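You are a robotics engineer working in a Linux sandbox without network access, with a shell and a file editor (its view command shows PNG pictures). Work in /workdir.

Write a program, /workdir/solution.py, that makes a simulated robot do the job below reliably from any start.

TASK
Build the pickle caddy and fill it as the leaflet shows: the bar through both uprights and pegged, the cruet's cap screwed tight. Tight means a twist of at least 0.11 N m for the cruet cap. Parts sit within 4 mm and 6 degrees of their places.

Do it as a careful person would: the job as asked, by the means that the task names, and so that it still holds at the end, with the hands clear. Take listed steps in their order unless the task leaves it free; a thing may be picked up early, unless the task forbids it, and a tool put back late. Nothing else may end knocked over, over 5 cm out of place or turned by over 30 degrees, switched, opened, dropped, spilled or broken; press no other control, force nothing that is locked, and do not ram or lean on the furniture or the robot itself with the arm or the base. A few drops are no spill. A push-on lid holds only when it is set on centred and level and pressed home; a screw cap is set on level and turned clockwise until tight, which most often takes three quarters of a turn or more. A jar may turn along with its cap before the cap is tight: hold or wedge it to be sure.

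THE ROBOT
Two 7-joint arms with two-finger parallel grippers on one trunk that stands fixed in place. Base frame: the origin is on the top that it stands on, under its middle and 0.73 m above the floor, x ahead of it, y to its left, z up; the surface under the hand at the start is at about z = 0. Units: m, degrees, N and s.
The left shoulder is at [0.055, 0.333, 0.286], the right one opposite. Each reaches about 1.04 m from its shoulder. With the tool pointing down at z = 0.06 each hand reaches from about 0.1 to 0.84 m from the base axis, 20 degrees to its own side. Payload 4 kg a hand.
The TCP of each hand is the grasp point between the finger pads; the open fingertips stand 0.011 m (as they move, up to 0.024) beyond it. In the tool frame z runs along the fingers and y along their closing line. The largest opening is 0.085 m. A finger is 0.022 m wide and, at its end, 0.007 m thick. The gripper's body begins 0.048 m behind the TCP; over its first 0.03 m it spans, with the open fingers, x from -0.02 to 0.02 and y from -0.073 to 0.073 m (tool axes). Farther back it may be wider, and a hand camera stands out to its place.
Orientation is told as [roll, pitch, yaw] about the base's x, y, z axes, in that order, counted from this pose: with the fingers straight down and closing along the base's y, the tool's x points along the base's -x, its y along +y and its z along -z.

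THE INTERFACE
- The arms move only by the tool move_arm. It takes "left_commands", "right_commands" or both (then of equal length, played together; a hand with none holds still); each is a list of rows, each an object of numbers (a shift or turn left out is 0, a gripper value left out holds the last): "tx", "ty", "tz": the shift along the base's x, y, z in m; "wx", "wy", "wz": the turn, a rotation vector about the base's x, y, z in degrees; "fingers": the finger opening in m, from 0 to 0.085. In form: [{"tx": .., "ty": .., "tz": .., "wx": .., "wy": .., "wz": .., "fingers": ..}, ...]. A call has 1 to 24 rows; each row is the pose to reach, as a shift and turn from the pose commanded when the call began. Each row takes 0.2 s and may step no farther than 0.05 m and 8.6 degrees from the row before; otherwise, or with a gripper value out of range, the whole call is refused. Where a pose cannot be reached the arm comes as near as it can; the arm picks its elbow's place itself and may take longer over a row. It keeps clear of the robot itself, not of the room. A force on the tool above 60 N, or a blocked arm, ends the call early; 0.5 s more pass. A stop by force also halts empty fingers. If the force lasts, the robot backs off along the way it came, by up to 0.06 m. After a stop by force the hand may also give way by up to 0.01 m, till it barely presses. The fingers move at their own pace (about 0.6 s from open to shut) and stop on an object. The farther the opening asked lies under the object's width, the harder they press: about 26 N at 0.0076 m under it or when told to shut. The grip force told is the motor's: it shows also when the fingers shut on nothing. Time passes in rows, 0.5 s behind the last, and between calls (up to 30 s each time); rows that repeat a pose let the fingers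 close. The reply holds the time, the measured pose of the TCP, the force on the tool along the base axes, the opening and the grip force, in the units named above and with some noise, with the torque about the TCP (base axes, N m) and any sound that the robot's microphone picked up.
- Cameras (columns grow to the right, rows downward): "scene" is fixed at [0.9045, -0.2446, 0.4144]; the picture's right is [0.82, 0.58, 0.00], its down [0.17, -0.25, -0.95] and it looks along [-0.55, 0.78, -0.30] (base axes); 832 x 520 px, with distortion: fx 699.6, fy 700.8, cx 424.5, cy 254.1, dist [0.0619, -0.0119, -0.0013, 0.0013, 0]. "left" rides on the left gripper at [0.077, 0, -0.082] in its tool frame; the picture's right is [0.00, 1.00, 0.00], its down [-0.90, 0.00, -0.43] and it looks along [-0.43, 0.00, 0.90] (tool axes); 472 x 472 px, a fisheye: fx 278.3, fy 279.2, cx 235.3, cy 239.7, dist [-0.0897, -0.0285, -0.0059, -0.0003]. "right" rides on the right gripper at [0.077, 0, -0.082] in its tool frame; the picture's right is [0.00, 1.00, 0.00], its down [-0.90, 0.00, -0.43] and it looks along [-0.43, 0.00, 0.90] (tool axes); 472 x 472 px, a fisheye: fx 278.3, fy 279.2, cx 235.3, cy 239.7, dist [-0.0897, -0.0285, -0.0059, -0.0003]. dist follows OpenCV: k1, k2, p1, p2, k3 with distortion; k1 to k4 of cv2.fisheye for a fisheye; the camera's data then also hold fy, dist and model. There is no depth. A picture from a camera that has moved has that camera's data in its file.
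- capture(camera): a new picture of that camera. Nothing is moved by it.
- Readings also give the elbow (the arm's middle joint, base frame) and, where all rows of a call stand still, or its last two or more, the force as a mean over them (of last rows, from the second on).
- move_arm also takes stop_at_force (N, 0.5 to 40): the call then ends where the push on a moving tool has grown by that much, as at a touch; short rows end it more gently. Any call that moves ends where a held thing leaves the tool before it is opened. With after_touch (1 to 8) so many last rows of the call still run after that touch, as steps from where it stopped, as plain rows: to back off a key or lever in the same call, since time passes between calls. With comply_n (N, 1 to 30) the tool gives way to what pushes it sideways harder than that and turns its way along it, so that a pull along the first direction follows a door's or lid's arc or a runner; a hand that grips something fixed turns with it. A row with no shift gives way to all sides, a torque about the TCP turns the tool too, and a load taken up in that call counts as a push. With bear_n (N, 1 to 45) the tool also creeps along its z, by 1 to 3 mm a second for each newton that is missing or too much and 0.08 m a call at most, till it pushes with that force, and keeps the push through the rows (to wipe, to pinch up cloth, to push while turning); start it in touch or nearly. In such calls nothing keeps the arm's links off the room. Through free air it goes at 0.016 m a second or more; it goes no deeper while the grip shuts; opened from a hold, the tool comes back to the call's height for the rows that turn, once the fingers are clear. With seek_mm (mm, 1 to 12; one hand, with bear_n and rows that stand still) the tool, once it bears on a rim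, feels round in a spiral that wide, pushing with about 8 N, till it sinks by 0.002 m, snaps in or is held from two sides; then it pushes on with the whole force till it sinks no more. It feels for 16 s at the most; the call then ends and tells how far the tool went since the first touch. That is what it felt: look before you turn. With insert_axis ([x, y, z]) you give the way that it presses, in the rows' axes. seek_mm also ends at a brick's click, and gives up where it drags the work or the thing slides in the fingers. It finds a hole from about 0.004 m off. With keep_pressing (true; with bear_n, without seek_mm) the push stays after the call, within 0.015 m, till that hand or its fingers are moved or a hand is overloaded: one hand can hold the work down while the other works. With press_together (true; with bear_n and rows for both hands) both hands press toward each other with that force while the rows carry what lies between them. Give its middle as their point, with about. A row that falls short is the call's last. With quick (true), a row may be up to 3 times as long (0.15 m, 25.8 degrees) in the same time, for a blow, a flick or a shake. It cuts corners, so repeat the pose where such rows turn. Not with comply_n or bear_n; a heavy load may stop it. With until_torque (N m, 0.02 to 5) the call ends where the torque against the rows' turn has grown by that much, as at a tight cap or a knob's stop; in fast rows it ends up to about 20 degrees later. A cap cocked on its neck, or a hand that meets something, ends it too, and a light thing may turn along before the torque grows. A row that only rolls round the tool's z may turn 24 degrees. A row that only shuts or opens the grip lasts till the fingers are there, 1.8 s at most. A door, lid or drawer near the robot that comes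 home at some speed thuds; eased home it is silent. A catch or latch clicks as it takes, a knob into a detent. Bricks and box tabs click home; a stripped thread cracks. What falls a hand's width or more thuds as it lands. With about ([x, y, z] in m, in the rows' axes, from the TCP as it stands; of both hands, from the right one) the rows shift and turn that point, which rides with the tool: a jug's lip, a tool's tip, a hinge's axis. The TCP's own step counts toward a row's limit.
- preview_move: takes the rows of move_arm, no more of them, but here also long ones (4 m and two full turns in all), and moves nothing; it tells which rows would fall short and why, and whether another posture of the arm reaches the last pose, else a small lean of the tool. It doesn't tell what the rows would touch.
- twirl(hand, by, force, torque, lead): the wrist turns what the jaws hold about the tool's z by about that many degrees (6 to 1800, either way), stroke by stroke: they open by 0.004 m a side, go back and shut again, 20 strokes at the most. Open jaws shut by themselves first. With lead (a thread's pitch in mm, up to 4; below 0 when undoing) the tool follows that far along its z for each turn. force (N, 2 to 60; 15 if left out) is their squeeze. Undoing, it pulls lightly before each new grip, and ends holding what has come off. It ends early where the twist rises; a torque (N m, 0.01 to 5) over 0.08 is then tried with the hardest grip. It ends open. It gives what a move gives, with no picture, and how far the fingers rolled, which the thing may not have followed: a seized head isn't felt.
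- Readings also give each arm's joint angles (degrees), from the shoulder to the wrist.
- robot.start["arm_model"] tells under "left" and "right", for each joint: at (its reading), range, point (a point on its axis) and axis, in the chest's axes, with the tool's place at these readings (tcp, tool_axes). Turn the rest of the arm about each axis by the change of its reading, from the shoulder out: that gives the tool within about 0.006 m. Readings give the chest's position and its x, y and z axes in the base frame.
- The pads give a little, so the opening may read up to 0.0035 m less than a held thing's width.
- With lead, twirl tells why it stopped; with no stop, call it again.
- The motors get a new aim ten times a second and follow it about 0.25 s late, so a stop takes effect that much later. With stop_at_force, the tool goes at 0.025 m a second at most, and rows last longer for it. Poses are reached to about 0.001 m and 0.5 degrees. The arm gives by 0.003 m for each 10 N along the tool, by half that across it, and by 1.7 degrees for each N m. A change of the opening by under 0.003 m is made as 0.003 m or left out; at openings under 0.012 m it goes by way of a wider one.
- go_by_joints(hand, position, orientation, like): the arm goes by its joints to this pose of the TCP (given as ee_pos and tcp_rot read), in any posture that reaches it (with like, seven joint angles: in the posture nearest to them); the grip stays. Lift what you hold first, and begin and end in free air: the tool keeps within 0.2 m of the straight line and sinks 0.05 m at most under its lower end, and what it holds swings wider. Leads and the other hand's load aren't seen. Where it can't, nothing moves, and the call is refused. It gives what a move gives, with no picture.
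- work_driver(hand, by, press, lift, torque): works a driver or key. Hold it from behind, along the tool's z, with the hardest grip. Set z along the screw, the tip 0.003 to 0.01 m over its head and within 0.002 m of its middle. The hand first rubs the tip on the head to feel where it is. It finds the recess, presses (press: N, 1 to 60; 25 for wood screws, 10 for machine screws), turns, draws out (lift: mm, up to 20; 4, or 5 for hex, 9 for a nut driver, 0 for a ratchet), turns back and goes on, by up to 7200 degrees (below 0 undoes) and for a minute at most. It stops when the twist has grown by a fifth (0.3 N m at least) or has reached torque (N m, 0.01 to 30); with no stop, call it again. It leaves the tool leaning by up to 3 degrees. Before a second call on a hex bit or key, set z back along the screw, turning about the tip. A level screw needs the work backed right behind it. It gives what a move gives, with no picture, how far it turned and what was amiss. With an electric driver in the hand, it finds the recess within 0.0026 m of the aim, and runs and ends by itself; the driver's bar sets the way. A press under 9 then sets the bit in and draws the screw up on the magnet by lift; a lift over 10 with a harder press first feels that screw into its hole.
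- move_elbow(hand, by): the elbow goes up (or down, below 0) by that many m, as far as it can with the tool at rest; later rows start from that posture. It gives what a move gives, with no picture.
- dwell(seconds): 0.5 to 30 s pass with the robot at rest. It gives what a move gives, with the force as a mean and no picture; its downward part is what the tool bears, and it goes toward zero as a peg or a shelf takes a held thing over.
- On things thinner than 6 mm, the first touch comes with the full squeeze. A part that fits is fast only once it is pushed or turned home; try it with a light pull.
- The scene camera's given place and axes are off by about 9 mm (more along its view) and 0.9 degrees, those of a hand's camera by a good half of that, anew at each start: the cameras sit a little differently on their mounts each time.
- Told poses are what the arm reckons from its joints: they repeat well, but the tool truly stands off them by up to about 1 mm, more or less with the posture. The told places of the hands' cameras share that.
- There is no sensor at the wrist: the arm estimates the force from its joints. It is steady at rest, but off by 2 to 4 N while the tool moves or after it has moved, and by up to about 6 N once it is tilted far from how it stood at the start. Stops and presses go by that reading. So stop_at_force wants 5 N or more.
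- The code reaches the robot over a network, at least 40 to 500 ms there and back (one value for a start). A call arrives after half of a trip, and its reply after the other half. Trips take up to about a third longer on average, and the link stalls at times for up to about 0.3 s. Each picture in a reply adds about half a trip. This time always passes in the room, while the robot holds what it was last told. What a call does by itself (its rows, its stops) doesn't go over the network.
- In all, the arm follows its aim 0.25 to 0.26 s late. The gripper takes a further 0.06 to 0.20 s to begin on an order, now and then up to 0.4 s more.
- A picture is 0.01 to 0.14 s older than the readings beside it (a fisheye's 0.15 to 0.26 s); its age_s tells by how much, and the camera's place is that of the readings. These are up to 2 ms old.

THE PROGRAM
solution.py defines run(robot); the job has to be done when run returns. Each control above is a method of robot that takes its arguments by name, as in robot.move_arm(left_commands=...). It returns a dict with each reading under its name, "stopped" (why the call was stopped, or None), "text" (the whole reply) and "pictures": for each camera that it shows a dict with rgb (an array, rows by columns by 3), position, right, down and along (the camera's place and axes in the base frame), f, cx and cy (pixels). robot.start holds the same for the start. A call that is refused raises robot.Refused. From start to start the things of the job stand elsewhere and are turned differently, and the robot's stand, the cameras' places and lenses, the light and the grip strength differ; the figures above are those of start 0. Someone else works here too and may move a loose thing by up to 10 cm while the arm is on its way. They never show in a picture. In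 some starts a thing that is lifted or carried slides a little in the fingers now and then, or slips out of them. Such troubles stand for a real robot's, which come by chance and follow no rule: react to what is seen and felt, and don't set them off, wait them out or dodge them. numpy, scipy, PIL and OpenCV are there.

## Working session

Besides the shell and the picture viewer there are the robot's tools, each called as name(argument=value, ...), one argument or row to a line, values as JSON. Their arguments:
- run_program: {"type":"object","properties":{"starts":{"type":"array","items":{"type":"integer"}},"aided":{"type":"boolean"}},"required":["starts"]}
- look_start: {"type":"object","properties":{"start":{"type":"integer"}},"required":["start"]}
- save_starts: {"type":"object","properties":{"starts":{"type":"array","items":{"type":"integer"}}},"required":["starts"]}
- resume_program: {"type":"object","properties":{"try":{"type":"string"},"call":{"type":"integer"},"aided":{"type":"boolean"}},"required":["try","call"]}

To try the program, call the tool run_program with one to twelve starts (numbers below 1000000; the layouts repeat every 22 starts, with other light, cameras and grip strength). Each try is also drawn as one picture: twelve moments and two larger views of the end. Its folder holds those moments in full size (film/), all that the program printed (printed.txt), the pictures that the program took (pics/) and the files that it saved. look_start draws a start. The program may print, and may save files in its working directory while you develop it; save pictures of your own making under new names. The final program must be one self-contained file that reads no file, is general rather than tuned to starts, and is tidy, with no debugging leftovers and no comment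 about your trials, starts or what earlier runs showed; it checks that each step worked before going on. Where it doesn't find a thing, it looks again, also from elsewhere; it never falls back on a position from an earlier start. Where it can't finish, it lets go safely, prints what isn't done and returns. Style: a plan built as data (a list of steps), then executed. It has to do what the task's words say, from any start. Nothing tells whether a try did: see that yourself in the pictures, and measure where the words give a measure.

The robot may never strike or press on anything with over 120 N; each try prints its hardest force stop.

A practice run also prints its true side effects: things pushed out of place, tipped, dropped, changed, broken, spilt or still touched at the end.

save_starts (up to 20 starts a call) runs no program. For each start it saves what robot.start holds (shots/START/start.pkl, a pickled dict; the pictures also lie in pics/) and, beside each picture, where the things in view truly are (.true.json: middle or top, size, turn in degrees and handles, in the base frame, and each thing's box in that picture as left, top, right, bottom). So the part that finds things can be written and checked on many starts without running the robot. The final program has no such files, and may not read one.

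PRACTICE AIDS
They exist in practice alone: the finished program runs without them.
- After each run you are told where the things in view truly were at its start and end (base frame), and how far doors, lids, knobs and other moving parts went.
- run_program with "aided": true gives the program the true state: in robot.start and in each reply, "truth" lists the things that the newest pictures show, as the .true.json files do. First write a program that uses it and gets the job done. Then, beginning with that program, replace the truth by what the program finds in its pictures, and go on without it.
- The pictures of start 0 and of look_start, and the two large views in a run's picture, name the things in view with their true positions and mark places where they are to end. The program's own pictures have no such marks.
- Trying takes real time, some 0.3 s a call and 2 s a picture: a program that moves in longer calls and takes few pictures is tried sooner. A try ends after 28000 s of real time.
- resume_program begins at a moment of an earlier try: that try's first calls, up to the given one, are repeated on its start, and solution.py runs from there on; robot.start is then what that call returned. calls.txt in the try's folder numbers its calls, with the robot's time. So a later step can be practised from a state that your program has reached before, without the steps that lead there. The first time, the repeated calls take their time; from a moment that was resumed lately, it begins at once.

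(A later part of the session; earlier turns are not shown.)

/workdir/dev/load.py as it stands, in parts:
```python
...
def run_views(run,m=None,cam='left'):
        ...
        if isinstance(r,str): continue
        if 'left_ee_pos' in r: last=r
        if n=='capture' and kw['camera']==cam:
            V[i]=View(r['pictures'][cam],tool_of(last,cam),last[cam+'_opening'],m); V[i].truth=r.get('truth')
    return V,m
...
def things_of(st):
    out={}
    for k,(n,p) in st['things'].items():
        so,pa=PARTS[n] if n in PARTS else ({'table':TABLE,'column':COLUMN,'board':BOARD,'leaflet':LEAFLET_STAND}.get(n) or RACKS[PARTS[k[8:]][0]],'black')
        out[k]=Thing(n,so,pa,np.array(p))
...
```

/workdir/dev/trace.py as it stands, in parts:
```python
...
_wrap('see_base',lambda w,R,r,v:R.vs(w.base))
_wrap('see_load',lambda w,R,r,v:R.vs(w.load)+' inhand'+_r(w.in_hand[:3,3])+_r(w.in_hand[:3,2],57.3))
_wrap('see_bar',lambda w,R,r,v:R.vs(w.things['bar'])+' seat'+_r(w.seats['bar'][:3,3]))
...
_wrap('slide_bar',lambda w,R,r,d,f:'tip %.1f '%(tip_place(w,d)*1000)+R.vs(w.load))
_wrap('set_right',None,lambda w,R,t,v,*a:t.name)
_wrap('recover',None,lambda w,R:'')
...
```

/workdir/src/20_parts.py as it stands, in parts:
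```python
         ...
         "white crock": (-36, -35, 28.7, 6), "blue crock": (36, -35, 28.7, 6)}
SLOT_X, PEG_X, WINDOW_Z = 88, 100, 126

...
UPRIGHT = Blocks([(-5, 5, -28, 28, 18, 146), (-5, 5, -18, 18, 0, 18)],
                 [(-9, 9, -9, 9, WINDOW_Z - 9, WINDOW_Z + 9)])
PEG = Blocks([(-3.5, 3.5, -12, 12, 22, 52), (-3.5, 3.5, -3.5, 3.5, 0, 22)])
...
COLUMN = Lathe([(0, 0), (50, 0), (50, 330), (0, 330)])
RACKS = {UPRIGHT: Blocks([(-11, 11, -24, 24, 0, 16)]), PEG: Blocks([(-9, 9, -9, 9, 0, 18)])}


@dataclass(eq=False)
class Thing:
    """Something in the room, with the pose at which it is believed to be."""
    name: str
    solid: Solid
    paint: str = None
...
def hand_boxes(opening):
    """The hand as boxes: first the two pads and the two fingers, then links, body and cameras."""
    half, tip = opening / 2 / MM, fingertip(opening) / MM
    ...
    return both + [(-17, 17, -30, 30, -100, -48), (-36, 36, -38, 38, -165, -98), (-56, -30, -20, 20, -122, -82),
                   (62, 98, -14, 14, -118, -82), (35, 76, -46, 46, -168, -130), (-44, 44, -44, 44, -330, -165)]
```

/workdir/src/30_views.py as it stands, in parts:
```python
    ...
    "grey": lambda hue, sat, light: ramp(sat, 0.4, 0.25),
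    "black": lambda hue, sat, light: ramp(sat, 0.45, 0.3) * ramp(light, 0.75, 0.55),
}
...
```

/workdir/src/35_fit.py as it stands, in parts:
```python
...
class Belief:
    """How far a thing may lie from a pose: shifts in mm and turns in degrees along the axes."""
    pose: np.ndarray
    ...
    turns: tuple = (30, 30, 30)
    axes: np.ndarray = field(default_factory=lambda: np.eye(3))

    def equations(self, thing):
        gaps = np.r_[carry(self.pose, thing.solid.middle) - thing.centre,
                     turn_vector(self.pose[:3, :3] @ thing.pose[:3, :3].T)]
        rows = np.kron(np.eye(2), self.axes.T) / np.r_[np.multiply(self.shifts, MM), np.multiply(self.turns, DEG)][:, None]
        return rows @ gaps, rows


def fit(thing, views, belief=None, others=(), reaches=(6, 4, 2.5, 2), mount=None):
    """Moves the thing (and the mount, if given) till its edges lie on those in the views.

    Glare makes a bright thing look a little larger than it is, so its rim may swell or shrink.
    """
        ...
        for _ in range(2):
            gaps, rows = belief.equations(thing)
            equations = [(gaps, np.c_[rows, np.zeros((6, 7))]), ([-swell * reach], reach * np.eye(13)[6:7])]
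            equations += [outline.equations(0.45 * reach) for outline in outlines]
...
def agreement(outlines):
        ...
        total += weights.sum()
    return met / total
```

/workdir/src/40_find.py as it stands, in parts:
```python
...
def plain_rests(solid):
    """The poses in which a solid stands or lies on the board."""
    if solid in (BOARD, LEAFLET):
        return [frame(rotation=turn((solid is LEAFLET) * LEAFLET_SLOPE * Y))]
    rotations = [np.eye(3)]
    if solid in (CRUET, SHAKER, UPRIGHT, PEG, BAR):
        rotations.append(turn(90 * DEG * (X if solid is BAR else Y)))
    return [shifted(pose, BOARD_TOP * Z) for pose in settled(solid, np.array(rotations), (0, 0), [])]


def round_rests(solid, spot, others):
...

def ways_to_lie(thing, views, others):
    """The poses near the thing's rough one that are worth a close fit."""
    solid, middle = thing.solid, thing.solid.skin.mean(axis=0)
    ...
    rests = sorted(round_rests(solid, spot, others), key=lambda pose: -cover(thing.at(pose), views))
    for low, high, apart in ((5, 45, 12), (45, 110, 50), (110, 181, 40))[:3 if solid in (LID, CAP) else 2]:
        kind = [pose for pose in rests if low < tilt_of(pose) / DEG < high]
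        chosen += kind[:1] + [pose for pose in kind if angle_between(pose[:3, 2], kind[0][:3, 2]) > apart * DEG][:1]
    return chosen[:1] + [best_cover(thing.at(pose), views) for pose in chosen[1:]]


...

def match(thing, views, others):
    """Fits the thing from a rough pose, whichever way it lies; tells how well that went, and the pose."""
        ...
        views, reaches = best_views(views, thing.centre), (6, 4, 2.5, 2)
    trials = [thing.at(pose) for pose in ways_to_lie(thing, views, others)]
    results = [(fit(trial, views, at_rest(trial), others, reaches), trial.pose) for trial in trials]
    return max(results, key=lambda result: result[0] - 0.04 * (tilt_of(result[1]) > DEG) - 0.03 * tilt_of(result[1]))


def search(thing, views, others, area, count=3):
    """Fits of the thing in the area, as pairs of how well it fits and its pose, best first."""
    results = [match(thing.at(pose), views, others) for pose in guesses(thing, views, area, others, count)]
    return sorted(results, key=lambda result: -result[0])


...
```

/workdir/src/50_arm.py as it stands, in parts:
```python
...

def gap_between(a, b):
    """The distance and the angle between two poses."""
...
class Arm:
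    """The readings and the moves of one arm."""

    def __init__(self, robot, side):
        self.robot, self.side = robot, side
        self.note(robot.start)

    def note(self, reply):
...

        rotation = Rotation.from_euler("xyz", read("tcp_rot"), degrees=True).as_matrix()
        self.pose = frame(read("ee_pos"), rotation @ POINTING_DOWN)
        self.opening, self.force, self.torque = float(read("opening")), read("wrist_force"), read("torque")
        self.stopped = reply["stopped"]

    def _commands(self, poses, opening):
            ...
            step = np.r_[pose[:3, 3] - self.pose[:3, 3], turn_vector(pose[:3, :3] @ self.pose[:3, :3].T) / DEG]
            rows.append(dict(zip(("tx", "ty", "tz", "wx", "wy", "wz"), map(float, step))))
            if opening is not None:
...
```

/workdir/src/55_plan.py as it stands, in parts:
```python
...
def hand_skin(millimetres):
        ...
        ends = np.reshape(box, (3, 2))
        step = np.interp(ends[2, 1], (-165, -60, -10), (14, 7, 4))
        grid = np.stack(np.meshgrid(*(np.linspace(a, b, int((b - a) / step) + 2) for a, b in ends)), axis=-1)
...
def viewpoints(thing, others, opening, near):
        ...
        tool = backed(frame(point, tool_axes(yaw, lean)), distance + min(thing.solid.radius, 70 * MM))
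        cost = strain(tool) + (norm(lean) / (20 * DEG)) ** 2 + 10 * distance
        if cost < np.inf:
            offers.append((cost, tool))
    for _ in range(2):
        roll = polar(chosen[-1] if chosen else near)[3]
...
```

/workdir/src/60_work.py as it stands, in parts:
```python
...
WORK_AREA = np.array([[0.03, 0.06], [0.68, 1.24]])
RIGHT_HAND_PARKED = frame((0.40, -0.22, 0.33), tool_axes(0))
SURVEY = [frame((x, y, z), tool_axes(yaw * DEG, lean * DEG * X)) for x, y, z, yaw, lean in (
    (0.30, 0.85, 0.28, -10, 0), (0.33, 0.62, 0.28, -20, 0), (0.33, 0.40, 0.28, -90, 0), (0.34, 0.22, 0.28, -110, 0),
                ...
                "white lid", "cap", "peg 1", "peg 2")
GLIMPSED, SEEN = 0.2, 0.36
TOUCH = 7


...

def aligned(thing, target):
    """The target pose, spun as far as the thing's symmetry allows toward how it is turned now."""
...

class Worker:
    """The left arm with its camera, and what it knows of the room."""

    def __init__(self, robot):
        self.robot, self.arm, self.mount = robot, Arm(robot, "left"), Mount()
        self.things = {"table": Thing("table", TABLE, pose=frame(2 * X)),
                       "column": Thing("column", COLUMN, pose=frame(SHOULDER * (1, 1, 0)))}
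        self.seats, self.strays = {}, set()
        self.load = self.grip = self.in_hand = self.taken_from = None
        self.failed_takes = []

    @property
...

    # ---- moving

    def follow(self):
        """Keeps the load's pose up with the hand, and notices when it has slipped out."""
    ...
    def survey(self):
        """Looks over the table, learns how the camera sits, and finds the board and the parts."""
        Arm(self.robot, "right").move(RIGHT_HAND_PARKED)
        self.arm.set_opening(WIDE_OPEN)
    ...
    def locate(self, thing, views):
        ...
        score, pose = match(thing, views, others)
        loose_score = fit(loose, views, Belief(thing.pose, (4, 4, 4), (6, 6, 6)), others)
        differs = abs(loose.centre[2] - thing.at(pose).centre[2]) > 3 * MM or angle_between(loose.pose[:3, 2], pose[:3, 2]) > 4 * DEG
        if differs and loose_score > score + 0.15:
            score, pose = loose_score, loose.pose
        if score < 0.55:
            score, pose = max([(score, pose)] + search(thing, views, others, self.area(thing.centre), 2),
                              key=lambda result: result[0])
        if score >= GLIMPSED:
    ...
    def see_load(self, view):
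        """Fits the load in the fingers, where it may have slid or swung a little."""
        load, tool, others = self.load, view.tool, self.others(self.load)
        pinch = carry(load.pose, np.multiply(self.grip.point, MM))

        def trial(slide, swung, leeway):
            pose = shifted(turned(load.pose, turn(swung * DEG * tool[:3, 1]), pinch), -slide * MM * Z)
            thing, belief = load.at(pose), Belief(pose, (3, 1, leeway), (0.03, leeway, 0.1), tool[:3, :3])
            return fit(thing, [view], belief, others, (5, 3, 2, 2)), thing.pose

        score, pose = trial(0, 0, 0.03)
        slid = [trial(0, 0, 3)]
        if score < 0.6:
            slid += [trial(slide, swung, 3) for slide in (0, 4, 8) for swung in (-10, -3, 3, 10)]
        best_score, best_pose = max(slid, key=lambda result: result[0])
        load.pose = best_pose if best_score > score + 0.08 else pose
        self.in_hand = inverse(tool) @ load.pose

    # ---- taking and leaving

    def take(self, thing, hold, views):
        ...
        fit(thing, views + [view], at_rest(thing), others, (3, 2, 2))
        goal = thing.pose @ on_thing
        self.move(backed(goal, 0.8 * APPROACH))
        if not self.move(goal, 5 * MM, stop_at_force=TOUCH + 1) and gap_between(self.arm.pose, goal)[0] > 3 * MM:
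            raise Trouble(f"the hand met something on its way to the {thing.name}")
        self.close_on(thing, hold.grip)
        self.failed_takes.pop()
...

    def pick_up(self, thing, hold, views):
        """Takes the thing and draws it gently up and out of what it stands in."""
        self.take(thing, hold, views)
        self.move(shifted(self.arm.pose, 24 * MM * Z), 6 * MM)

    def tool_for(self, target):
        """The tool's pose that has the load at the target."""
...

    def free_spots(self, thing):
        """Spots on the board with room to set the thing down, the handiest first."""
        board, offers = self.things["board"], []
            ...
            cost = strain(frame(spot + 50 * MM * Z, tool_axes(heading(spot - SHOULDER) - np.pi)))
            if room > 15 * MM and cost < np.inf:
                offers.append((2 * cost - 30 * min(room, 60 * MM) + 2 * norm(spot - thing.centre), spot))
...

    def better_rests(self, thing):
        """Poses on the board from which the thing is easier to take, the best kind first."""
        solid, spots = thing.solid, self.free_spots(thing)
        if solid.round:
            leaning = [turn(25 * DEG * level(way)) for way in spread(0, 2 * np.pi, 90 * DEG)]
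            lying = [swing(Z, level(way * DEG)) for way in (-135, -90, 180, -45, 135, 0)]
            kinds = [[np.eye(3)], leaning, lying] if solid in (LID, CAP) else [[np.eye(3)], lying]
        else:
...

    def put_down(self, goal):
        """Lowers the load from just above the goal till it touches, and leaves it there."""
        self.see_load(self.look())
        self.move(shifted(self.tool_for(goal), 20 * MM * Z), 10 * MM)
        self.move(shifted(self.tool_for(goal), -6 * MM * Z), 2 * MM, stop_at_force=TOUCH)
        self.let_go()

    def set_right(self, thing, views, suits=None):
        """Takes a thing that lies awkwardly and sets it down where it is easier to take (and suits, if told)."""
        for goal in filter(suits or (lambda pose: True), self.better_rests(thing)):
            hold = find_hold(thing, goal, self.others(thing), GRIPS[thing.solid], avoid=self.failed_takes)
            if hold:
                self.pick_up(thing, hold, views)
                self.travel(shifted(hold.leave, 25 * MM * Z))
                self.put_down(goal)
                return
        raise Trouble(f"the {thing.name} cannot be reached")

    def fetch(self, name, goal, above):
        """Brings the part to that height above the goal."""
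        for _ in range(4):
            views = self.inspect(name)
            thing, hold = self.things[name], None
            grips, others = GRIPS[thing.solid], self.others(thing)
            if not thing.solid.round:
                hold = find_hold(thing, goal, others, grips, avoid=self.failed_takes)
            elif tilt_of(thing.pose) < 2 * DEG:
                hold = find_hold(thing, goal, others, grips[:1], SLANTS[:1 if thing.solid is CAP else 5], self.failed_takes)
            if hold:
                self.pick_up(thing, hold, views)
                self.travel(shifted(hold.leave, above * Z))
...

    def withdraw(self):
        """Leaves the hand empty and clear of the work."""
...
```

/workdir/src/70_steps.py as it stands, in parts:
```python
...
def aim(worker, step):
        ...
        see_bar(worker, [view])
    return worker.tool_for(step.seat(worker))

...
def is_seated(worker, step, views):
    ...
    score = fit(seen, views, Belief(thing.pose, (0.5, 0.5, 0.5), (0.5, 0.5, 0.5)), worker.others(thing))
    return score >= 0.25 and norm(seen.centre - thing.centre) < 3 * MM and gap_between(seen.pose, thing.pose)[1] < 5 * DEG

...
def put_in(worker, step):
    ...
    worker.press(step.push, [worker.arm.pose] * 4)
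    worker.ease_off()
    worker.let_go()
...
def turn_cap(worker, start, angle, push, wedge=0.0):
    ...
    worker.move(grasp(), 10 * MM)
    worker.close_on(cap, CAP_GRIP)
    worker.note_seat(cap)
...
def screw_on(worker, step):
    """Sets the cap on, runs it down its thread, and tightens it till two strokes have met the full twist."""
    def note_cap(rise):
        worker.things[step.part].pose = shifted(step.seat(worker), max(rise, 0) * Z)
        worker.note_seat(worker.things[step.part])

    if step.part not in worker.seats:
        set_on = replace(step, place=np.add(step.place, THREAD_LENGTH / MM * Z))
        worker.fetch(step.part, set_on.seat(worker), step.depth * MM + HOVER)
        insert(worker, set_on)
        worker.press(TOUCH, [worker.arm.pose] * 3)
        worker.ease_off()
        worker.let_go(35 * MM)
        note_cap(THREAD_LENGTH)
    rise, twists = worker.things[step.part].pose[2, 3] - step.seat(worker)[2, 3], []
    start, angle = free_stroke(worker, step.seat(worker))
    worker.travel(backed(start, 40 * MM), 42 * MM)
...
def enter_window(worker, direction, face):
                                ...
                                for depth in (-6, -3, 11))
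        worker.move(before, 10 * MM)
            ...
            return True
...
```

```bash
cd /workdir && python3 - <<'E'
def sub(p,*pairs):
    s=open(p).read()
    for a,b in pairs:
        assert s.count(a)==1,(p,a,s.count(a))
        s=s.replace(a,b)
    open(p,'w').write(s)
open('dev/sub.py','w').write('''def sub(p,*pairs):
    p='/workdir/src/'+p if '/' not in p else p
    s=open(p).read()
    for a,b in pairs:
        assert s.count(a)==1,(p,a,s.count(a))
        s=s.replace(a,b)
    open(p,'w').write(s)
''')
sub('src/20_parts.py',
("SLOT_X, PEG_X, WINDOW_Z = 88, 100, 126","SLOT_X, PEG_X, WINDOW_Z = 88, 100, 124.5"),
("[(-9, 9, -9, 9, WINDOW_Z - 9, WINDOW_Z + 9)])","[(-9, 9, -8.5, 8.5, WINDOW_Z - 8.5, WINDOW_Z + 8.5)])"),
('''PEG: Blocks([(-9, 9, -9, 9, 0, 18)])}
''','''PEG: Blocks([(-9, 9, -9, 9, 0, 18)])}

# Spots whose paint tells which way round a part lies: the point, the way it faces, and the paint.
MARKS = {SHAKER: [((x, y, z), facing, paint) for x, y in ((9, 0), (-9, 0), (0, 9), (0, -9), (0, 0))
                  for z, facing, paint in ((80, Z, "red"), (0, -Z, "yellow dark"))],
         BAR: [(x * X + 8 * facing, facing, paint) for x in (-PEG_X, PEG_X)
               for facing, paint in ((Z, "dark"), (-Z, "dark"), (Y, "teak"), (-Y, "teak"))]}
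'''),
('''(35, 76, -46, 46, -168, -130), (-44, 44, -44, 44, -330, -165)]''',
 '''(35, 76, -46, 46, -168, -130), (-44, 44, -44, 44, -250, -165),
                   (-60, 60, -60, 60, -370, -250)]'''),
("then links, body and cameras.","then links, body, cameras and wrist."))
sub('src/30_views.py',
('''    "black": lambda''','''    "dark": lambda hue, sat, light: ramp(light, 0.45, 0.25),
    "black": lambda'''))
sub('src/35_fit.py',
('''    """How far a thing may lie from a pose: shifts in mm and turns in degrees along the axes."""''',
 '''    """How far a thing may lie from a pose: shifts (mm) of its middle or of a pivot, and turns (degrees)."""'''),
('''np.eye(3))

    def equations(self, thing):
        gaps = np.r_[carry(self.pose, thing.solid.middle) - thing.centre,
                     turn_vector(self.pose[:3, :3] @ thing.pose[:3, :3].T)]
        rows = np.kron(np.eye(2), self.axes.T) / np.r_[np.multiply(self.shifts, MM), np.multiply(self.turns, DEG)][:, None]
        return rows @ gaps, rows
''','''np.eye(3))
    pivot: np.ndarray = None

    def equations(self, thing):
        pivot = carry(self.pose, thing.solid.middle) if self.pivot is None else self.pivot
        moved = carry(thing.pose, local(self.pose, pivot))
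        misses = np.r_[pivot - moved, turn_vector(self.pose[:3, :3] @ thing.pose[:3, :3].T)]
        changes = np.eye(6)
        changes[:3, 3:] = np.cross(np.eye(3), moved - thing.centre).T
        leeway = np.r_[np.multiply(self.shifts, MM), np.multiply(self.turns, DEG)]
        weights = np.kron(np.eye(2), self.axes.T) / leeway[:, None]
        return weights @ misses, weights @ changes
'''),
('''            gaps, rows = belief.equations(thing)
            equations = [(gaps, np.c_[rows, np.zeros((6, 7))]),''','''            misses, changes = belief.equations(thing)
            equations = [(misses, np.c_[changes, np.zeros((6, 7))]),'''),
('''    return met / total
''','''    return met / total


def marks_facing(thing, eye):
    """The thing's marks that face the eye: where each is, its paint, and how squarely it faces."""
    marks = [(carry(thing.pose, np.multiply(point, MM)), thing.pose[:3, :3] @ facing, paint)
             for point, facing, paint in MARKS.get(thing.solid, ())]
    marks = [(point, paint, facing @ unit(eye - point)) for point, facing, paint in marks]
    return [mark for mark in marks if mark[2] > 0.3]


def wrong_marks(thing, views, others):
    """The share of the thing's marks in sight that do not show their paint."""
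    wrong, total = 0.0, 0.1
    for view in views:
        for point, paint, squareness in marks_facing(thing, view.eye):
            pixel = view.pixels(point[None])
            if view.shows(pixel)[0] and not view.hidden(point[None], view.hand + others, MM)[0]:
                wrong += squareness ** 2 * (1 - sample(view.paint(paint), pixel)[0])
                total += squareness ** 2
    return wrong / total
'''))
sub('src/40_find.py',
('''    if solid in (CRUET, SHAKER, UPRIGHT, PEG, BAR):
        rotations.append(turn(90 * DEG * (X if solid is BAR else Y)))''','''    if solid in (CRUET, SHAKER, UPRIGHT, PEG):
        rotations.append(turn(90 * DEG * Y))'''),
('''def ways_to_lie(thing, views, others):
    """The poses near the thing's rough one that are worth a close fit."""''','''def ways_to_lie(thing, views, others, each):
    """The poses near the thing's rough one that are worth a close fit; of a round one, so many of each kind."""'''),
('''    if solid in (BOARD, LEAFLET):
        return [thing.pose]
    if not solid.round:
        yaws = (0, 180) if solid is BASE or tilt_of(thing.pose) > DEG else (0, 60, 120) if solid is PEG else (0,)
        rotations = np.array([turn(yaw * DEG * Z) @ thing.pose[:3, :3] for yaw in yaws])
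''','''    if solid in (BOARD, LEAFLET):
        return [shifted(thing.pose, aside * MM * Y) for aside in ((0,) if solid is BOARD else range(-100, 101, 20))]
    if not solid.round:
        yaws = (0, 180) if solid is BASE or tilt_of(thing.pose) > DEG else (0, 60, 120) if solid is PEG else (0,)
        rotations = np.array([turn(yaw * DEG * Z) @ thing.pose[:3, :3] for yaw in yaws])
        if solid is BAR:
            rotations = np.array([turn(heading(thing.pose[:3, 0]) * Z) @ turn(roll * DEG * X) for roll in (0, 90)])
'''),
('''    for low, high, apart in ((5, 45, 12), (45, 110, 50), (110, 181, 40))[:3 if solid in (LID, CAP) else 2]:
        kind = [pose for pose in rests if low < tilt_of(pose) / DEG < high]
        chosen += kind[:1] + [pose for pose in kind if angle_between(pose[:3, 2], kind[0][:3, 2]) > apart * DEG][:1]
''','''    for low, high, apart in ((5, 45, 24), (45, 110, 100), (110, 181, 80))[:2 if solid in (CROCK, CRUET) else 3]:
        kind = []
        for pose in (pose for pose in rests if low < tilt_of(pose) / DEG < high):
            if len(kind) < each and all(angle_between(pose[:3, 2], other[:3, 2]) > apart * DEG / each for other in kind):
                kind.append(pose)
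        chosen += kind + [pose @ frame(2 * middle, turn(np.pi * X)) for pose in kind if solid is SHAKER and low == 45]
'''),
('''def match(thing, views, others):''','''def match(thing, views, others, each=2):'''),
('''ways_to_lie(thing, views, others)]
    results = [(fit(trial, views, at_rest(trial), others, reaches), trial.pose) for trial in trials]
''','''ways_to_lie(thing, views, others, each)]
    results = [(fit(trial, views, at_rest(trial), others, reaches) - 0.25 * wrong_marks(trial, views, others), trial.pose)
               for trial in trials]
'''),
('''def search(thing, views, others, area, count=3):''','''def search(thing, views, others, area, count=3, each=2):'''),
('''match(thing.at(pose), views, others) for pose''','''match(thing.at(pose), views, others, each) for pose'''))
sub('src/55_plan.py',
('''        cost = strain(tool) + (norm(lean) / (20 * DEG)) ** 2 + 10 * distance
        if cost < np.inf:
            offers.append((cost, tool))
''','''        cost = strain(tool) + (norm(lean) / (20 * DEG)) ** 2 + 10 * distance
        if cost < np.inf:
            offers.append((cost + 4 * (not marks_facing(thing, carry(tool, CAMERA_PLACE))), tool))
'''),
("np.interp(ends[2, 1], (-165, -60, -10), (14, 7, 4))","np.interp(ends[2, 1], (-250, -165, -60, -10), (24, 14, 7, 4))"))
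sub('src/60_work.py',
("GLIMPSED, SEEN = 0.2, 0.36","GLIMPSED, SEEN = 0.2, 0.42"),
('''        loose_score = fit(loose, views, Belief(thing.pose, (4, 4, 4), (6, 6, 6)), others)
''','''        loose_score = fit(loose, views, Belief(thing.pose, (4, 4, 4), (6, 6, 6)), others)
        loose_score -= 0.25 * wrong_marks(loose, views, others)
'''),
('''self.area(thing.centre), 2),''','''self.area(thing.centre), 2, 8),'''),
('''        if score < 0.55:
            nearby = [trial(8 * MM * level(way), yaw) for way in spread(0, 2 * np.pi, 61 * DEG) for yaw in (-3, 3)]
''','''        if score < 0.72:
            nearby = [trial(8 * MM * level(way), yaw) for way in spread(0, 2 * np.pi, 61 * DEG) for yaw in (-3, 3)]
            nearby += [trial(way * along * MM * base.pose[:3, 0], 0) for along in range(8, 48, 7) for way in (-1, 1)]
'''),
('''        load, tool, others = self.load, view.tool, self.others(self.load)
        pinch = carry(load.pose, np.multiply(self.grip.point, MM))

        def trial(slide, swung, leeway):
            pose = shifted(turned(load.pose, turn(swung * DEG * tool[:3, 1]), pinch), -slide * MM * Z)
            thing, belief = load.at(pose), Belief(pose, (3, 1, leeway), (0.03, leeway, 0.1), tool[:3, :3])
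            return fit(thing, [view], belief, others, (5, 3, 2, 2)), thing.pose

        score, pose = trial(0, 0, 0.03)
        slid = [trial(0, 0, 3)]
        if score < 0.6:
            slid += [trial(slide, swung, 3) for slide in (0, 4, 8) for swung in (-10, -3, 3, 10)]
        best_score, best_pose = max(slid, key=lambda result: result[0])
        load.pose = best_pose if best_score > score + 0.08 else pose
        self.in_hand = inverse(tool) @ load.pose
''','''        load, tool, others = self.load, view.tool, self.others(self.load)
        pinch, closing = carry(load.pose, np.multiply(self.grip.point, MM)), tool[:3, 1]
        across = unit(np.cross(closing, Z))
        axes = np.column_stack([across, closing, np.cross(across, closing)])

        def trial(slide, swung, shifts, turns):
            pose = turned(shifted(load.pose, -slide * MM * Z), turn(swung * DEG * closing), pinch)
            thing, belief = load.at(pose), Belief(pose, shifts, turns, axes, pinch)
            return fit(thing, [view], belief, others, (5, 3, 2, 2)), thing.pose

        score, pose = trial(0, 0, (3, 1, 0.03), (0.03, 0.03, 0.1))
        slides = itertools.product((0, 4, 8, 13), (0, -4, 4, -11, 11)) if score < 0.6 else [(0, 0)]
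        slid_score, slid_pose = max((trial(slide, swung, (0.03, 1, 3), (0.03, 3, 0.1)) for slide, swung in slides),
                                    key=lambda result: result[0])
        load.pose = slid_pose if slid_score > score + 0.1 else pose
        self.in_hand = inverse(tool) @ load.pose
        return max(score, slid_score)
'''))
sub('src/70_steps.py',
('''score >= 0.25 and norm''','''score >= 0.33 and norm'''),
('''for depth in (-6, -3, 11))''','''for depth in (-6, -3, 16))'''),
('''> face + 6 * MM:''','''> face + 12.5 * MM:'''),
('''worker.move(shifted(worker.arm.pose, -8 * MM * pivot[:3, 0]), 4 * MM)''','''worker.move(shifted(worker.arm.pose, -14 * MM * pivot[:3, 0]), 4 * MM)'''),
('''"bar", "base", (0, 0, 131))''','''"bar", "base", (0, 0, 130))'''),
('''    worker.move(shifted(worker.arm.pose, -MM * Z))
    worker.note_seat(bar)''','''    worker.move(shifted(worker.arm.pose, -0.5 * MM * Z))
    worker.note_seat(bar)'''),
('''    trials = [bar.at(turned(bar.pose, turn(pitch * DEG * bar.pose[:3, 1]), bar.centre)) for pitch in (0, -5, 5, -11, 11)]
    scores = [fit(trial, views, Belief(trial.pose, (3, 1, 1), (0.01, 3, 3), trial.pose[:3, :3]), worker.others(bar))
              for trial in trials]
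    if max(scores) < SEEN:
''','''    windows = aligned(bar, window_line(worker, X))
    along = local(windows, bar.centre)[0]
    sill, resting = carry(windows, np.sign(along) * SLOT_X * MM * X), windows @ frame((along, 0, -0.5 * MM))
    trials = [bar.at(turned(resting, turn(pitch * DEG * resting[:3, 1]), sill)) for pitch in (0, -5, 5)]
    scores = [fit(trial, views, Belief(trial.pose, (3, 0.2, 0.01), (0.01, leeway, 3), trial.pose[:3, :3], sill),
                  worker.others(bar), (9, 6, 4, 2.5, 2)) - 0.03 * leeway for trial, leeway in zip(trials, (0.01, 2, 2))]
    if max(scores) < SEEN:
'''),
('''    for _ in range(4):
        views = find_resting_bar(worker)''','''    for _ in range(5):
        views = find_resting_bar(worker)'''))
E
cd dev && cat > m3.py <<'E'
# replay LOCATE calls of a run offline with the present code
from load import *
import re
def replay(run,pat):
    R=Run(run); L=open(sorted(glob.glob(f'/workdir/runs/{run}*/log.txt'))[0]).read().split('\n'); caps=[]
    for l in L:
        m=re.match(r'  #(\d+) capt',l)
        if m: caps.append(int(m[1]))
        m=re.match(r'LOCATE (\S+) ([a-z ]+?(?: \d)?) \(',l)
        if m and re.search(pat,m[2]):
            w=Worker.__new__(Worker); w.things=R.things(caps[-1]); w.seats={}; w.load=None; t=w.things[m[2]]; V=[R.view(i) for i in caps[-2:]]
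            t0=time.time(); s=w.locate(t,V); x=R.truth(caps[-1],t) or R.truth(caps[-2],t)
            print(run[4:],caps[-1],m[2],m[1],'-> %.2f T%.0f'%(s,tilt_of(t.pose)/DEG),x and ('true',x['tilt'],np.round((t.centre-x['centre'])*1000).tolist()),'%.1fs'%(time.time()-t0))
for r in sys.argv[2:]: replay(r,sys.argv[1])
E
python3 m3.py "shaker" 023_start1 023_start6; python3 m3.py cap 023_start12; python3 m3.py bar 023_start5 023_start1 023_start0| awk 'NR%3==1'
```

```text
start1 417 shaker 0.75 -> 0.75 T90 ('true', 90, [-1.0, 0.0, 0.0]) 0.7s
start1 437 shaker 0.66 -> 0.66 T90 ('true', 90, [-0.0, -0.0, 0.0]) 0.7s
start1 457 shaker 0.74 -> 0.74 T90 ('true', 90, [-1.0, -1.0, 0.0]) 0.6s
start1 477 shaker 0.73 -> 0.69 T0 ('true', 0, [-0.0, -1.0, 0.0]) 0.6s
start6 422 shaker 0.70 -> 0.70 T90 ('true', 90, [-0.0, -0.0, 0.0]) 0.5s
start6 442 shaker 0.49 -> 0.44 T179 ('true', 180, [0.0, 1.0, 1.0]) 3.5s
start12 258 cap 0.63 -> 0.63 T132 ('true', 133, [2.0, 0.0, 0.0]) 0.3s
start12 279 cap 0.37 -> 0.37 T0 ('true', 133, [-2.0, 3.0, 2.0]) 1.0s
start5 457 bar 0.78 -> 0.78 T0 ('true', 0, [-0.0, -1.0, -0.0]) 0.5s
start5 478 bar 0.69 -> 0.68 T0 ('true', 0, [0.0, -0.0, -0.0]) 0.3s
start1 513 bar 0.41 -> 0.64 T0 ('true', 0, [0.0, -2.0, -0.0]) 1.3s
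start1 557 bar 0.74 -> 0.73 T0 ('true', 0, [-0.0, -0.0, -0.0]) 0.5s
start0 450 bar 0.78 -> 0.77 T0 ('true', 0, [1.0, -1.0, -0.0]) 0.5s
```

```bash
cd /workdir/dev && cat > m4.py <<'E'
from load import *
R=Run('023_start12'); T=R.things(279); t=T['cap']; V=[R.view(i) for i in R.caps if 272<i<=279]; oth=[x for x in T.values() if x is not t]
print(len(V),t.centre,R.truth(279,t))
w=Worker.__new__(Worker); w.things=T
G=guesses(t,V,w.area(t.centre),oth,2); print([np.round(carry(g,CAP.middle)*1000) for g in G])
res=[]
for p in ways_to_lie(t.at(G[0]),V,oth,8):
    x=t.at(p); s=fit(x,V,at_rest(x),oth); res.append((s,x)); print('%.2f T%.0f>%.0f h%.0f'%(s,tilt_of(p)/DEG,tilt_of(x.pose)/DEG,heading(p[:3,2])/DEG),end=' | ')
b=max((r for r in res if tilt_of(r[1].pose)>2),key=lambda r:r[0],default=res[0])[1]
ims=[draw(v,[b],box=80,scale=5,focus=np.array(R.truth(279,t)['centre'])) for v in V]
R2=Run('023_start6'); T=R2.after(442); ims+=[draw(R2.view(442),[T['shaker']],box=200,scale=2)]
cv2.imwrite('/tmp/a.png',np.hstack(ims)[...,::-1])
E
python3 m4.py
```

```text
2 [0.36307364 0.34953425 0.02762876] {'name': 'cruet cap', 'centre': [0.345, 0.342, 0.024], 'size': [0.032, 0.032, 0.028], 'yaw': 127.0, 'tilt': 133, 'foot_top_z': [-0.002, 0.05]}
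[array([346., 348.,  26.])]
0.37 T0>0 h0 | 0.34 T90>94 h153 | 0.29 T90>93 h135 | 0.26 T90>91 h171 | 0.24 T90>95 h117 | 0.31 T90>97 h-171 | 0.37 T90>87 h81 | 0.34 T90>87 h99 | 0.34 T90>90 h63 | 0.42 T132>134 h153 | 0.45 T132>132 h135 | 0.47 T138>140 h171 | 0.45 T138>138 h117 | 0.46 T132>132 h-171 | 0.36 T132>135 h99 | 0.47 T138>143 h-153 | 0.37 T132>138 h81 | 
```

View /tmp/a.png

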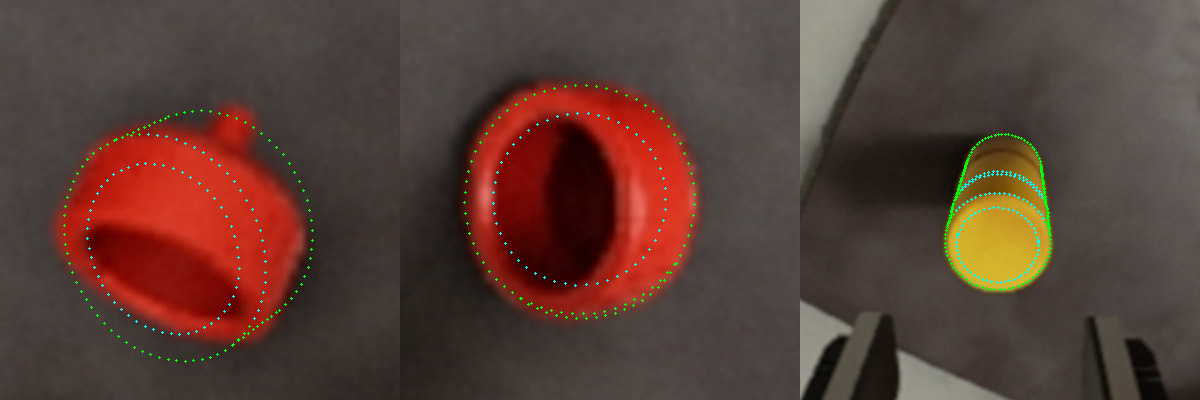

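```bash
cd /workdir/dev && python3 - <<'E'
from sub import sub
sub('40_find.py',
('''def ways_to_lie(thing, views, others, each):
    """The poses near the thing's rough one that are worth a close fit; of a round one, so many of each kind."""''',
'''def ways_to_lie(thing, views, others, thorough):
    """The poses near the thing's rough one that are worth a close fit."""'''),
('''    for low, high, apart in ((5, 45, 24), (45, 110, 100), (110, 181, 80))[:2 if solid in (CROCK, CRUET) else 3]:
''','''    count, fineness = (20, 0.4 * DEG) if thorough else (2, DEG)
    for low, high, apart in ((5, 45, 12), (45, 110, 50), (110, 181, 40))[:2 if solid in (CROCK, CRUET) else 3]:
'''),
("if len(kind) < each and all(angle_between(pose[:3, 2], other[:3, 2]) > apart * DEG / each for other in kind):",
 "if len(kind) < count and all(angle_between(pose[:3, 2], other[:3, 2]) > apart * fineness for other in kind):"),
("def match(thing, views, others, each=2):","def match(thing, views, others, thorough=False):"),
("ways_to_lie(thing, views, others, each)]","ways_to_lie(thing, views, others, thorough)]"),
("count=3, each=2):","count=3, thorough=False):"),
("views, others, each) for pose","views, others, thorough) for pose"))
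sub('60_work.py',("self.area(thing.centre), 2, 8),","self.area(thing.centre), 2, True),"))
E
python3 m3.py "shaker" 023_start6; python3 m3.py cap 023_start12;  python3 m3.py "cruet|blue crock" 023_start5 023_start0 023_start1
```

```text
start6 422 shaker 0.70 -> 0.70 T90 ('true', 90, [-0.0, -0.0, 0.0]) 0.9s
start6 442 shaker 0.49 -> 0.44 T179 ('true', 180, [0.0, 1.0, 1.0]) 2.9s
start12 258 cap 0.63 -> 0.63 T132 ('true', 133, [2.0, 0.0, 0.0]) 0.3s
start12 279 cap 0.37 -> 0.68 T131 ('true', 133, [1.0, -1.0, 1.0]) 1.1s
start5 137 blue crock 0.57 -> 0.82 T24 ('true', 25, [-0.0, -1.0, 1.0]) 1.9s
start5 158 blue crock 0.66 -> 0.66 T0 ('true', 0, [-0.0, -0.0, -0.0]) 0.5s
start5 255 cruet 0.58 -> 0.58 T0 ('true', 0, [-0.0, -1.0, -0.0]) 0.5s
start0 117 blue crock 0.67 -> 0.67 T0 ('true', 0, [1.0, -1.0, 0.0]) 0.4s
start0 214 cruet 0.64 -> 0.64 T90 ('true', 90, [1.0, -1.0, -0.0]) 0.3s
start0 234 cruet 0.73 -> 0.73 T0 ('true', 0, [0.0, 0.0, 0.0]) 0.6s
start1 116 blue crock 0.68 -> 0.68 T0 ('true', 0, [0.0, -0.0, -0.0]) 0.3s
start1 213 cruet 0.58 -> 0.58 T90 ('true', 90, [0.0, -2.0, -0.0]) 0.6s
start1 233 cruet 0.68 -> 0.68 T0 ('true', 0, [-0.0, -0.0, 0.0]) 0.6s
```

```bash
cd /workdir/dev && python3 - <<'E'
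from sub import sub
sub('50_arm.py',
('''    """The readings and the moves of one arm."""

    def __init__(self, robot, side):
        self.robot, self.side = robot, side
''','''    """The readings and the moves of one arm. The right one is told as seen in a mirror, where it is a left one."""

    def __init__(self, robot, side):
        self.robot, self.side = robot, side
        self.signs = np.ones(6) if side == "left" else np.array([1, -1, 1, -1, 1, -1])
'''),
('''        rotation = Rotation.from_euler("xyz", read("tcp_rot"), degrees=True).as_matrix()
        self.pose = frame(read("ee_pos"), rotation @ POINTING_DOWN)
        self.opening, self.force, self.torque = float(read("opening")), read("wrist_force"), read("torque")
        self.stopped = reply["stopped"]
''','''        shift, spin = np.split(self.signs, 2)
        rotation = Rotation.from_euler("xyz", spin * read("tcp_rot"), degrees=True).as_matrix()
        self.pose = frame(shift * read("ee_pos"), rotation @ POINTING_DOWN)
        self.force, self.torque = shift * read("wrist_force"), spin * read("torque")
        self.opening, self.stopped = float(read("opening")), reply["stopped"]
'''),
("map(float, step))))","map(float, self.signs * step))))"),
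('''def gap_between(''','''def mirrored(pose):
    mirror = np.diag([1, -1, 1, 1])
    return mirror @ pose @ mirror


def gap_between('''))
s=open('/workdir/src/60_work.py').read()
def cut(name):
    global s
    import re
    m=re.search(r'    def %s\(.*?\n\n(?=    def |    # ----|\n|\Z)'%name,s+'\n',re.S)
    t=m[0]; s=s.replace(t,''); return t
parts={n:cut(n) for n in('others','follow','move','travel','close_on','tool_for','let_go','press','ease_off')}
a=s.index('def aligned('); b=s.index('class Worker:'); al=s[a:b]; s=s[:a]+s[b:]
s=s.replace("    # ---- moving\n\n","").replace("TOUCH = 7\n","").replace("RIGHT_HAND_PARKED = frame((0.40, -0.22, 0.33), tool_axes(0))\n","")
hand='''

# ---------------------------------------------------------------- a hand and its load

TOUCH = 7


'''+al+'''class Hand:
    """An arm that moves among known things, and the load that it holds."""

    def __init__(self, robot, side):
        self.arm, self.things, self.seats = Arm(robot, side), {}, {}
        self.load = self.grip = self.in_hand = self.taken_from = None

'''+parts['others']+parts['follow']+parts['move']+parts['travel']+parts['tool_for']+'''    def come_down(self, thing, tool):
        """Goes the last bit of the way to that pose on the thing, feeling for what may be in the way."""
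        self.move(backed(tool, 0.8 * APPROACH))
        if not self.move(tool, 5 * MM, stop_at_force=TOUCH + 1) and gap_between(self.arm.pose, tool)[0] > 3 * MM:
            raise Trouble(f"the hand met something on its way to the {thing.name}")

'''+parts['close_on']+'''    def carry_to(self, tool):
        """Draws the load gently up and out of what it stands in, and brings it to that pose of the tool."""
        self.move(shifted(self.arm.pose, 24 * MM * Z), 6 * MM)
        self.travel(tool)

'''+parts['let_go']+'''    def put_down(self, goal):
        """Lowers the load from just above the goal till it touches, and leaves it there."""
        self.move(shifted(self.tool_for(goal), 20 * MM * Z), 10 * MM)
        self.move(shifted(self.tool_for(goal), -6 * MM * Z), 2 * MM, stop_at_force=TOUCH)
        self.let_go()

'''+parts['press']+parts['ease_off']+cut('recover')
i=s.index('    def withdraw('); hand+=s[i:]; s=s[:i].rstrip()+'\n'
open('/workdir/src/58_hand.py','w').write(hand.rstrip()+'\n')
open('/workdir/src/60_work.py','w').write(s)
sub('60_work.py',
('''class Worker:
    """The left arm with its camera, and what it knows of the room."""

    def __init__(self, robot):
        self.robot, self.arm, self.mount = robot, Arm(robot, "left"), Mount()
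        self.things = {"table": Thing("table", TABLE, pose=frame(2 * X)),
                       "column": Thing("column", COLUMN, pose=frame(SHOULDER * (1, 1, 0)))}
        self.seats, self.strays = {}, set()
        self.load = self.grip = self.in_hand = self.taken_from = None
        self.failed_takes = []
''','''class Worker(Hand):
    """The left hand with its camera, what it knows of the room, and the right hand as its helper."""

    def __init__(self, robot):
        super().__init__(robot, "left")
        self.robot, self.mount, self.helper = robot, Mount(), Hand(robot, "right")
        self.things = {"table": Thing("table", TABLE, pose=frame(2 * X)),
                       "column": Thing("column", COLUMN, pose=frame(SHOULDER * (1, 1, 0))),
                       "right column": Thing("column", COLUMN, pose=frame(SHOULDER * (1, -1, 0)))}
        self.strays, self.failed_takes = set(), []
'''),
('''GLIMPSED, SEEN = 0.2, 0.42
''','''GLIMPSED, SEEN = 0.2, 0.42
HELPER_PARKED = frame((0.40, 0.22, 0.33), tool_axes(0))
CRAMPED, HELPER_REACH = 0.135, 0.79
'''),
('Arm(self.robot, "right").move(RIGHT_HAND_PARKED)','self.helper.move(HELPER_PARKED)'),
("if score < 0.55:\n            score, pose = max([(score, pose)] + search","if score < 0.62:\n            score, pose = max([(score, pose)] + search"),
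('''        goal = thing.pose @ on_thing
        self.move(backed(goal, 0.8 * APPROACH))
        if not self.move(goal, 5 * MM, stop_at_force=TOUCH + 1) and gap_between(self.arm.pose, goal)[0] > 3 * MM:
            raise Trouble(f"the hand met something on its way to the {thing.name}")
''','''        self.come_down(thing, thing.pose @ on_thing)
'''),
('''    def pick_up(self, thing, hold, views):
        """Takes the thing and draws it gently up and out of what it stands in."""
        self.take(thing, hold, views)
        self.move(shifted(self.arm.pose, 24 * MM * Z), 6 * MM)

''',''),
('''    def free_spots(self, thing):
        """Spots on the board with room to set the thing down, the handiest first."""''','''    def free_spots(self, thing, reach):
        """Spots on the board, within that reach of the right shoulder, with room for the thing; the handiest first."""'''),
("if room > 15 * MM and cost < np.inf:","if room > 15 * MM and cost < np.inf and norm(spot[:2] - SHOULDER[:2] * (1, -1)) < reach:"),
("def better_rests(self, thing):","def better_rests(self, thing, reach=np.inf):"),
("self.free_spots(thing)\n","self.free_spots(thing, reach)\n"),
('''            leaning = [turn(25 * DEG * level(way)) for way in spread(0, 2 * np.pi, 90 * DEG)]
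''','''            leaning = [[turn(tilt * DEG * level(way)) for way in spread(0, 2 * np.pi, 90 * DEG)] for tilt in (25, 38)]
'''),
("[[np.eye(3)], leaning, lying] if","[[np.eye(3)], *leaning, lying] if"),
('''        """Lowers the load from just above the goal till it touches, and leaves it there."""
        self.see_load(self.look())
        self.move(shifted(self.tool_for(goal), 20 * MM * Z), 10 * MM)
        self.move(shifted(self.tool_for(goal), -6 * MM * Z), 2 * MM, stop_at_force=TOUCH)
        self.let_go()
''','''        self.see_load(self.look())
        super().put_down(goal)

    def get_help(self, thing):
        """Has the right hand bring the thing out into the open; tells whether it had a way to."""
        helper = self.helper
        helper.things = {name: other.at(mirrored(other.pose)) for name, other in self.things.items()}
        twin = helper.things[thing.name]
        for goal in self.better_rests(thing, HELPER_REACH):
            hold = find_hold(twin, mirrored(goal), helper.others(twin), GRIPS[thing.solid], avoid=self.failed_takes)
            if hold:
                break
        else:
            return False
        self.travel(SURVEY[0])
        self.failed_takes.append(hold.take)
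        try:
            helper.travel(backed(hold.take, APPROACH), hold.grip.opening)
            helper.come_down(twin, hold.take)
            helper.close_on(twin, hold.grip)
            helper.carry_to(shifted(hold.leave, 25 * MM * Z))
            helper.put_down(mirrored(goal))
        finally:
            helper.withdraw()
            helper.travel(HELPER_PARKED)
            thing.pose = mirrored(twin.pose)
        return True
'''),
('''        for goal in filter(suits or''','''        if norm((thing.centre - SHOULDER)[:2]) < CRAMPED and self.get_help(thing):
            return
        for goal in filter(suits or'''),
('''                self.pick_up(thing, hold, views)
                self.travel(shifted(hold.leave, 25 * MM * Z))
''','''                self.take(thing, hold, views)
                self.carry_to(shifted(hold.leave, 25 * MM * Z))
'''),
('''                self.pick_up(thing, hold, views)
                self.travel(shifted(hold.leave, above * Z))
''','''                self.take(thing, hold, views)
                self.carry_to(shifted(hold.leave, above * Z))
'''))
sub('70_steps.py',
('''    worker.pick_up(bar, hold, views)
    worker.travel(hold.leave)
''','''    worker.take(bar, hold, views)
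    worker.carry_to(hold.leave)
'''),
('''    def note_cap(rise):
        worker.things[step.part].pose = shifted(step.seat(worker), max(rise, 0) * Z)
        worker.note_seat(worker.things[step.part])

    if step.part not in worker.seats:
        set_on = replace(step, place=np.add(step.place, THREAD_LENGTH / MM * Z))
        worker.fetch(step.part, set_on.seat(worker), step.depth * MM + HOVER)
        insert(worker, set_on)
        worker.press(TOUCH, [worker.arm.pose] * 3)
        worker.ease_off()
        worker.let_go(35 * MM)
        note_cap(THREAD_LENGTH)
    rise, twists = worker.things[step.part].pose[2, 3] - step.seat(worker)[2, 3], []
''','''    def risen(rise):
        return replace(step, place=np.add(step.place, max(rise, 0) / MM * Z))

    def note_cap(rise):
        worker.things[step.part].pose = risen(rise).seat(worker)
        worker.note_seat(worker.things[step.part])

    rise, twists = THREAD_LENGTH, []
    if step.part in worker.seats:
        rise = worker.things[step.part].pose[2, 3] - step.seat(worker)[2, 3]
        check_seat(worker, risen(rise))
    else:
        put_in(worker, replace(risen(rise), push=TOUCH))
'''))
sub('/workdir/dev/trace.py',("_wrap('set_right',","_wrap('get_help',lambda w,R,r,t:str(r)+' '+R.vs(t))\n_wrap('set_right',"),
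("            if 'left_ee_pos' in r:\n                s.t=r['t']\n                s.say('  #%d'%s.n,name[:4],len(rows),opt,'t%.0f'%r['t'],_r(r['left_ee_pos']),_r(r['left_tcp_rot'],1),'F'+_r(r['left_wrist_force'],1),'T'+_r(r['left_torque'],1,2),'op%.1f'%(r['left_opening']*1000),_r(r['left_joint angles'],1,0),extra or '')",
"            if 'left_ee_pos' in r:\n                s.t=r['t']; h='right' if 'right_commands' in kw else 'left'; extra=[l for l in extra if not l.startswith('stops so')]\n                s.say('  #%d'%s.n,name[:4]+' R'*(h=='right'),len(rows),opt,'t%.0f'%r['t'],_r(r[h+'_ee_pos']),_r(r[h+'_tcp_rot'],1),'F'+_r(r[h+'_wrist_force'],1),'T'+_r(r[h+'_torque'],1,2),'op%.1f'%(r[h+'_opening']*1000),_r(r[h+'_joint angles'],1,0),extra or '')"),
("_wrap('see_load',lambda w,R,r,v:R.vs","_wrap('see_load',lambda w,R,r,v:'%.2f '%r+R.vs"),
("    for k,(n,p) in st['things'].items():\n        so,pa=PARTS[n] if n in PARTS else ({'table'","    w.helper.arm.note(w.robot.start)\n    for k,(n,p) in st['things'].items():\n        so,pa=PARTS[n] if n in PARTS else ({'table'"))
E
cat ../src/58_hand.py | sed -n 15,125p | head -60 >/dev/null
cat > t7.py <<'E'
# offline: what set_right would do for the cap in the given runs
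from load import *
import re
for run in sys.argv[1:]:
    S=states(run); k=[k for k in S if isinstance(k,tuple) and k[1]=='cap'][0]; R=Run(run); i=[c for c in R.caps if c>k[2]][2]
    w=Worker.__new__(Worker); w.things=R.things(i); w.things['right column']=Thing("column", COLUMN, pose=frame(SHOULDER * (1, -1, 0))); t=w.things['cap']; t0=time.time()
    H={n:o.at(mirrored(o.pose)) for n,o in w.things.items()}; twin=H['cap']; oth=[x for x in H.values() if x is not twin]
    print(run,np.round(t.centre*1000),'T%.0f h%.0f'%(tilt_of(t.pose)/DEG,heading(t.pose[:3,2])/DEG),[np.round(s[:2]*1000).tolist() for s in w.free_spots(t,HELPER_REACH)])
    for goal in w.better_rests(t,HELPER_REACH):
        h=find_hold(twin,mirrored(goal),oth,GRIPS[CAP])
        if h:
            print('  goal',np.round(goal[:3,3]*1000),'T%.0f'%(tilt_of(goal)/DEG),'cost %.1f'%h.cost,h.grip.point,h.grip.depth,'take dir',np.round(mirrored(h.take)[:3,2],2),'roll %.0f %.0f'%(polar(h.take)[3]/DEG,polar(h.leave)[3]/DEG),'%.1fs'%(time.time()-t0))
            r=route(HELPER_PARKED,backed(h.take,APPROACH),hand_points(frame(),0.05),list(H.values())); print('  route',len(r)); break
    else: print('  none',time.time()-t0)
E
python3 t7.py 023_start3 023_start7 023_start12
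```

```text
023_start3 [153. 353.  14.] T0 h-150 [[347.0, 280.0], [385.0, 341.0], [327.0, 400.0]]
  goal [347. 280.  12.] T0 cost 10.3 (0, 0, 9) 3 take dir [-0.17  0.03 -0.98] roll -87 -90 4.7s
  route 37
023_start7 [152. 298.  11.] T6 h-30 [[341.0, 281.0], [380.0, 341.0], [323.0, 402.0]]
  goal [341. 281.  12.] T0 cost 9.9 (0, 0, 9) 0 take dir [-0.1   0.06 -0.99] roll -77 -50 5.2s
  route 35
023_start12 [155. 344.  12.] T132 h83 [[365.0, 351.0], [308.0, 411.0]]
  goal [374. 342.  28.] T90 cost 28.6 (0, 0, 9) 0 take dir [-0.4  0.2 -0.9] roll -12 94 19.9s
  route 35
```

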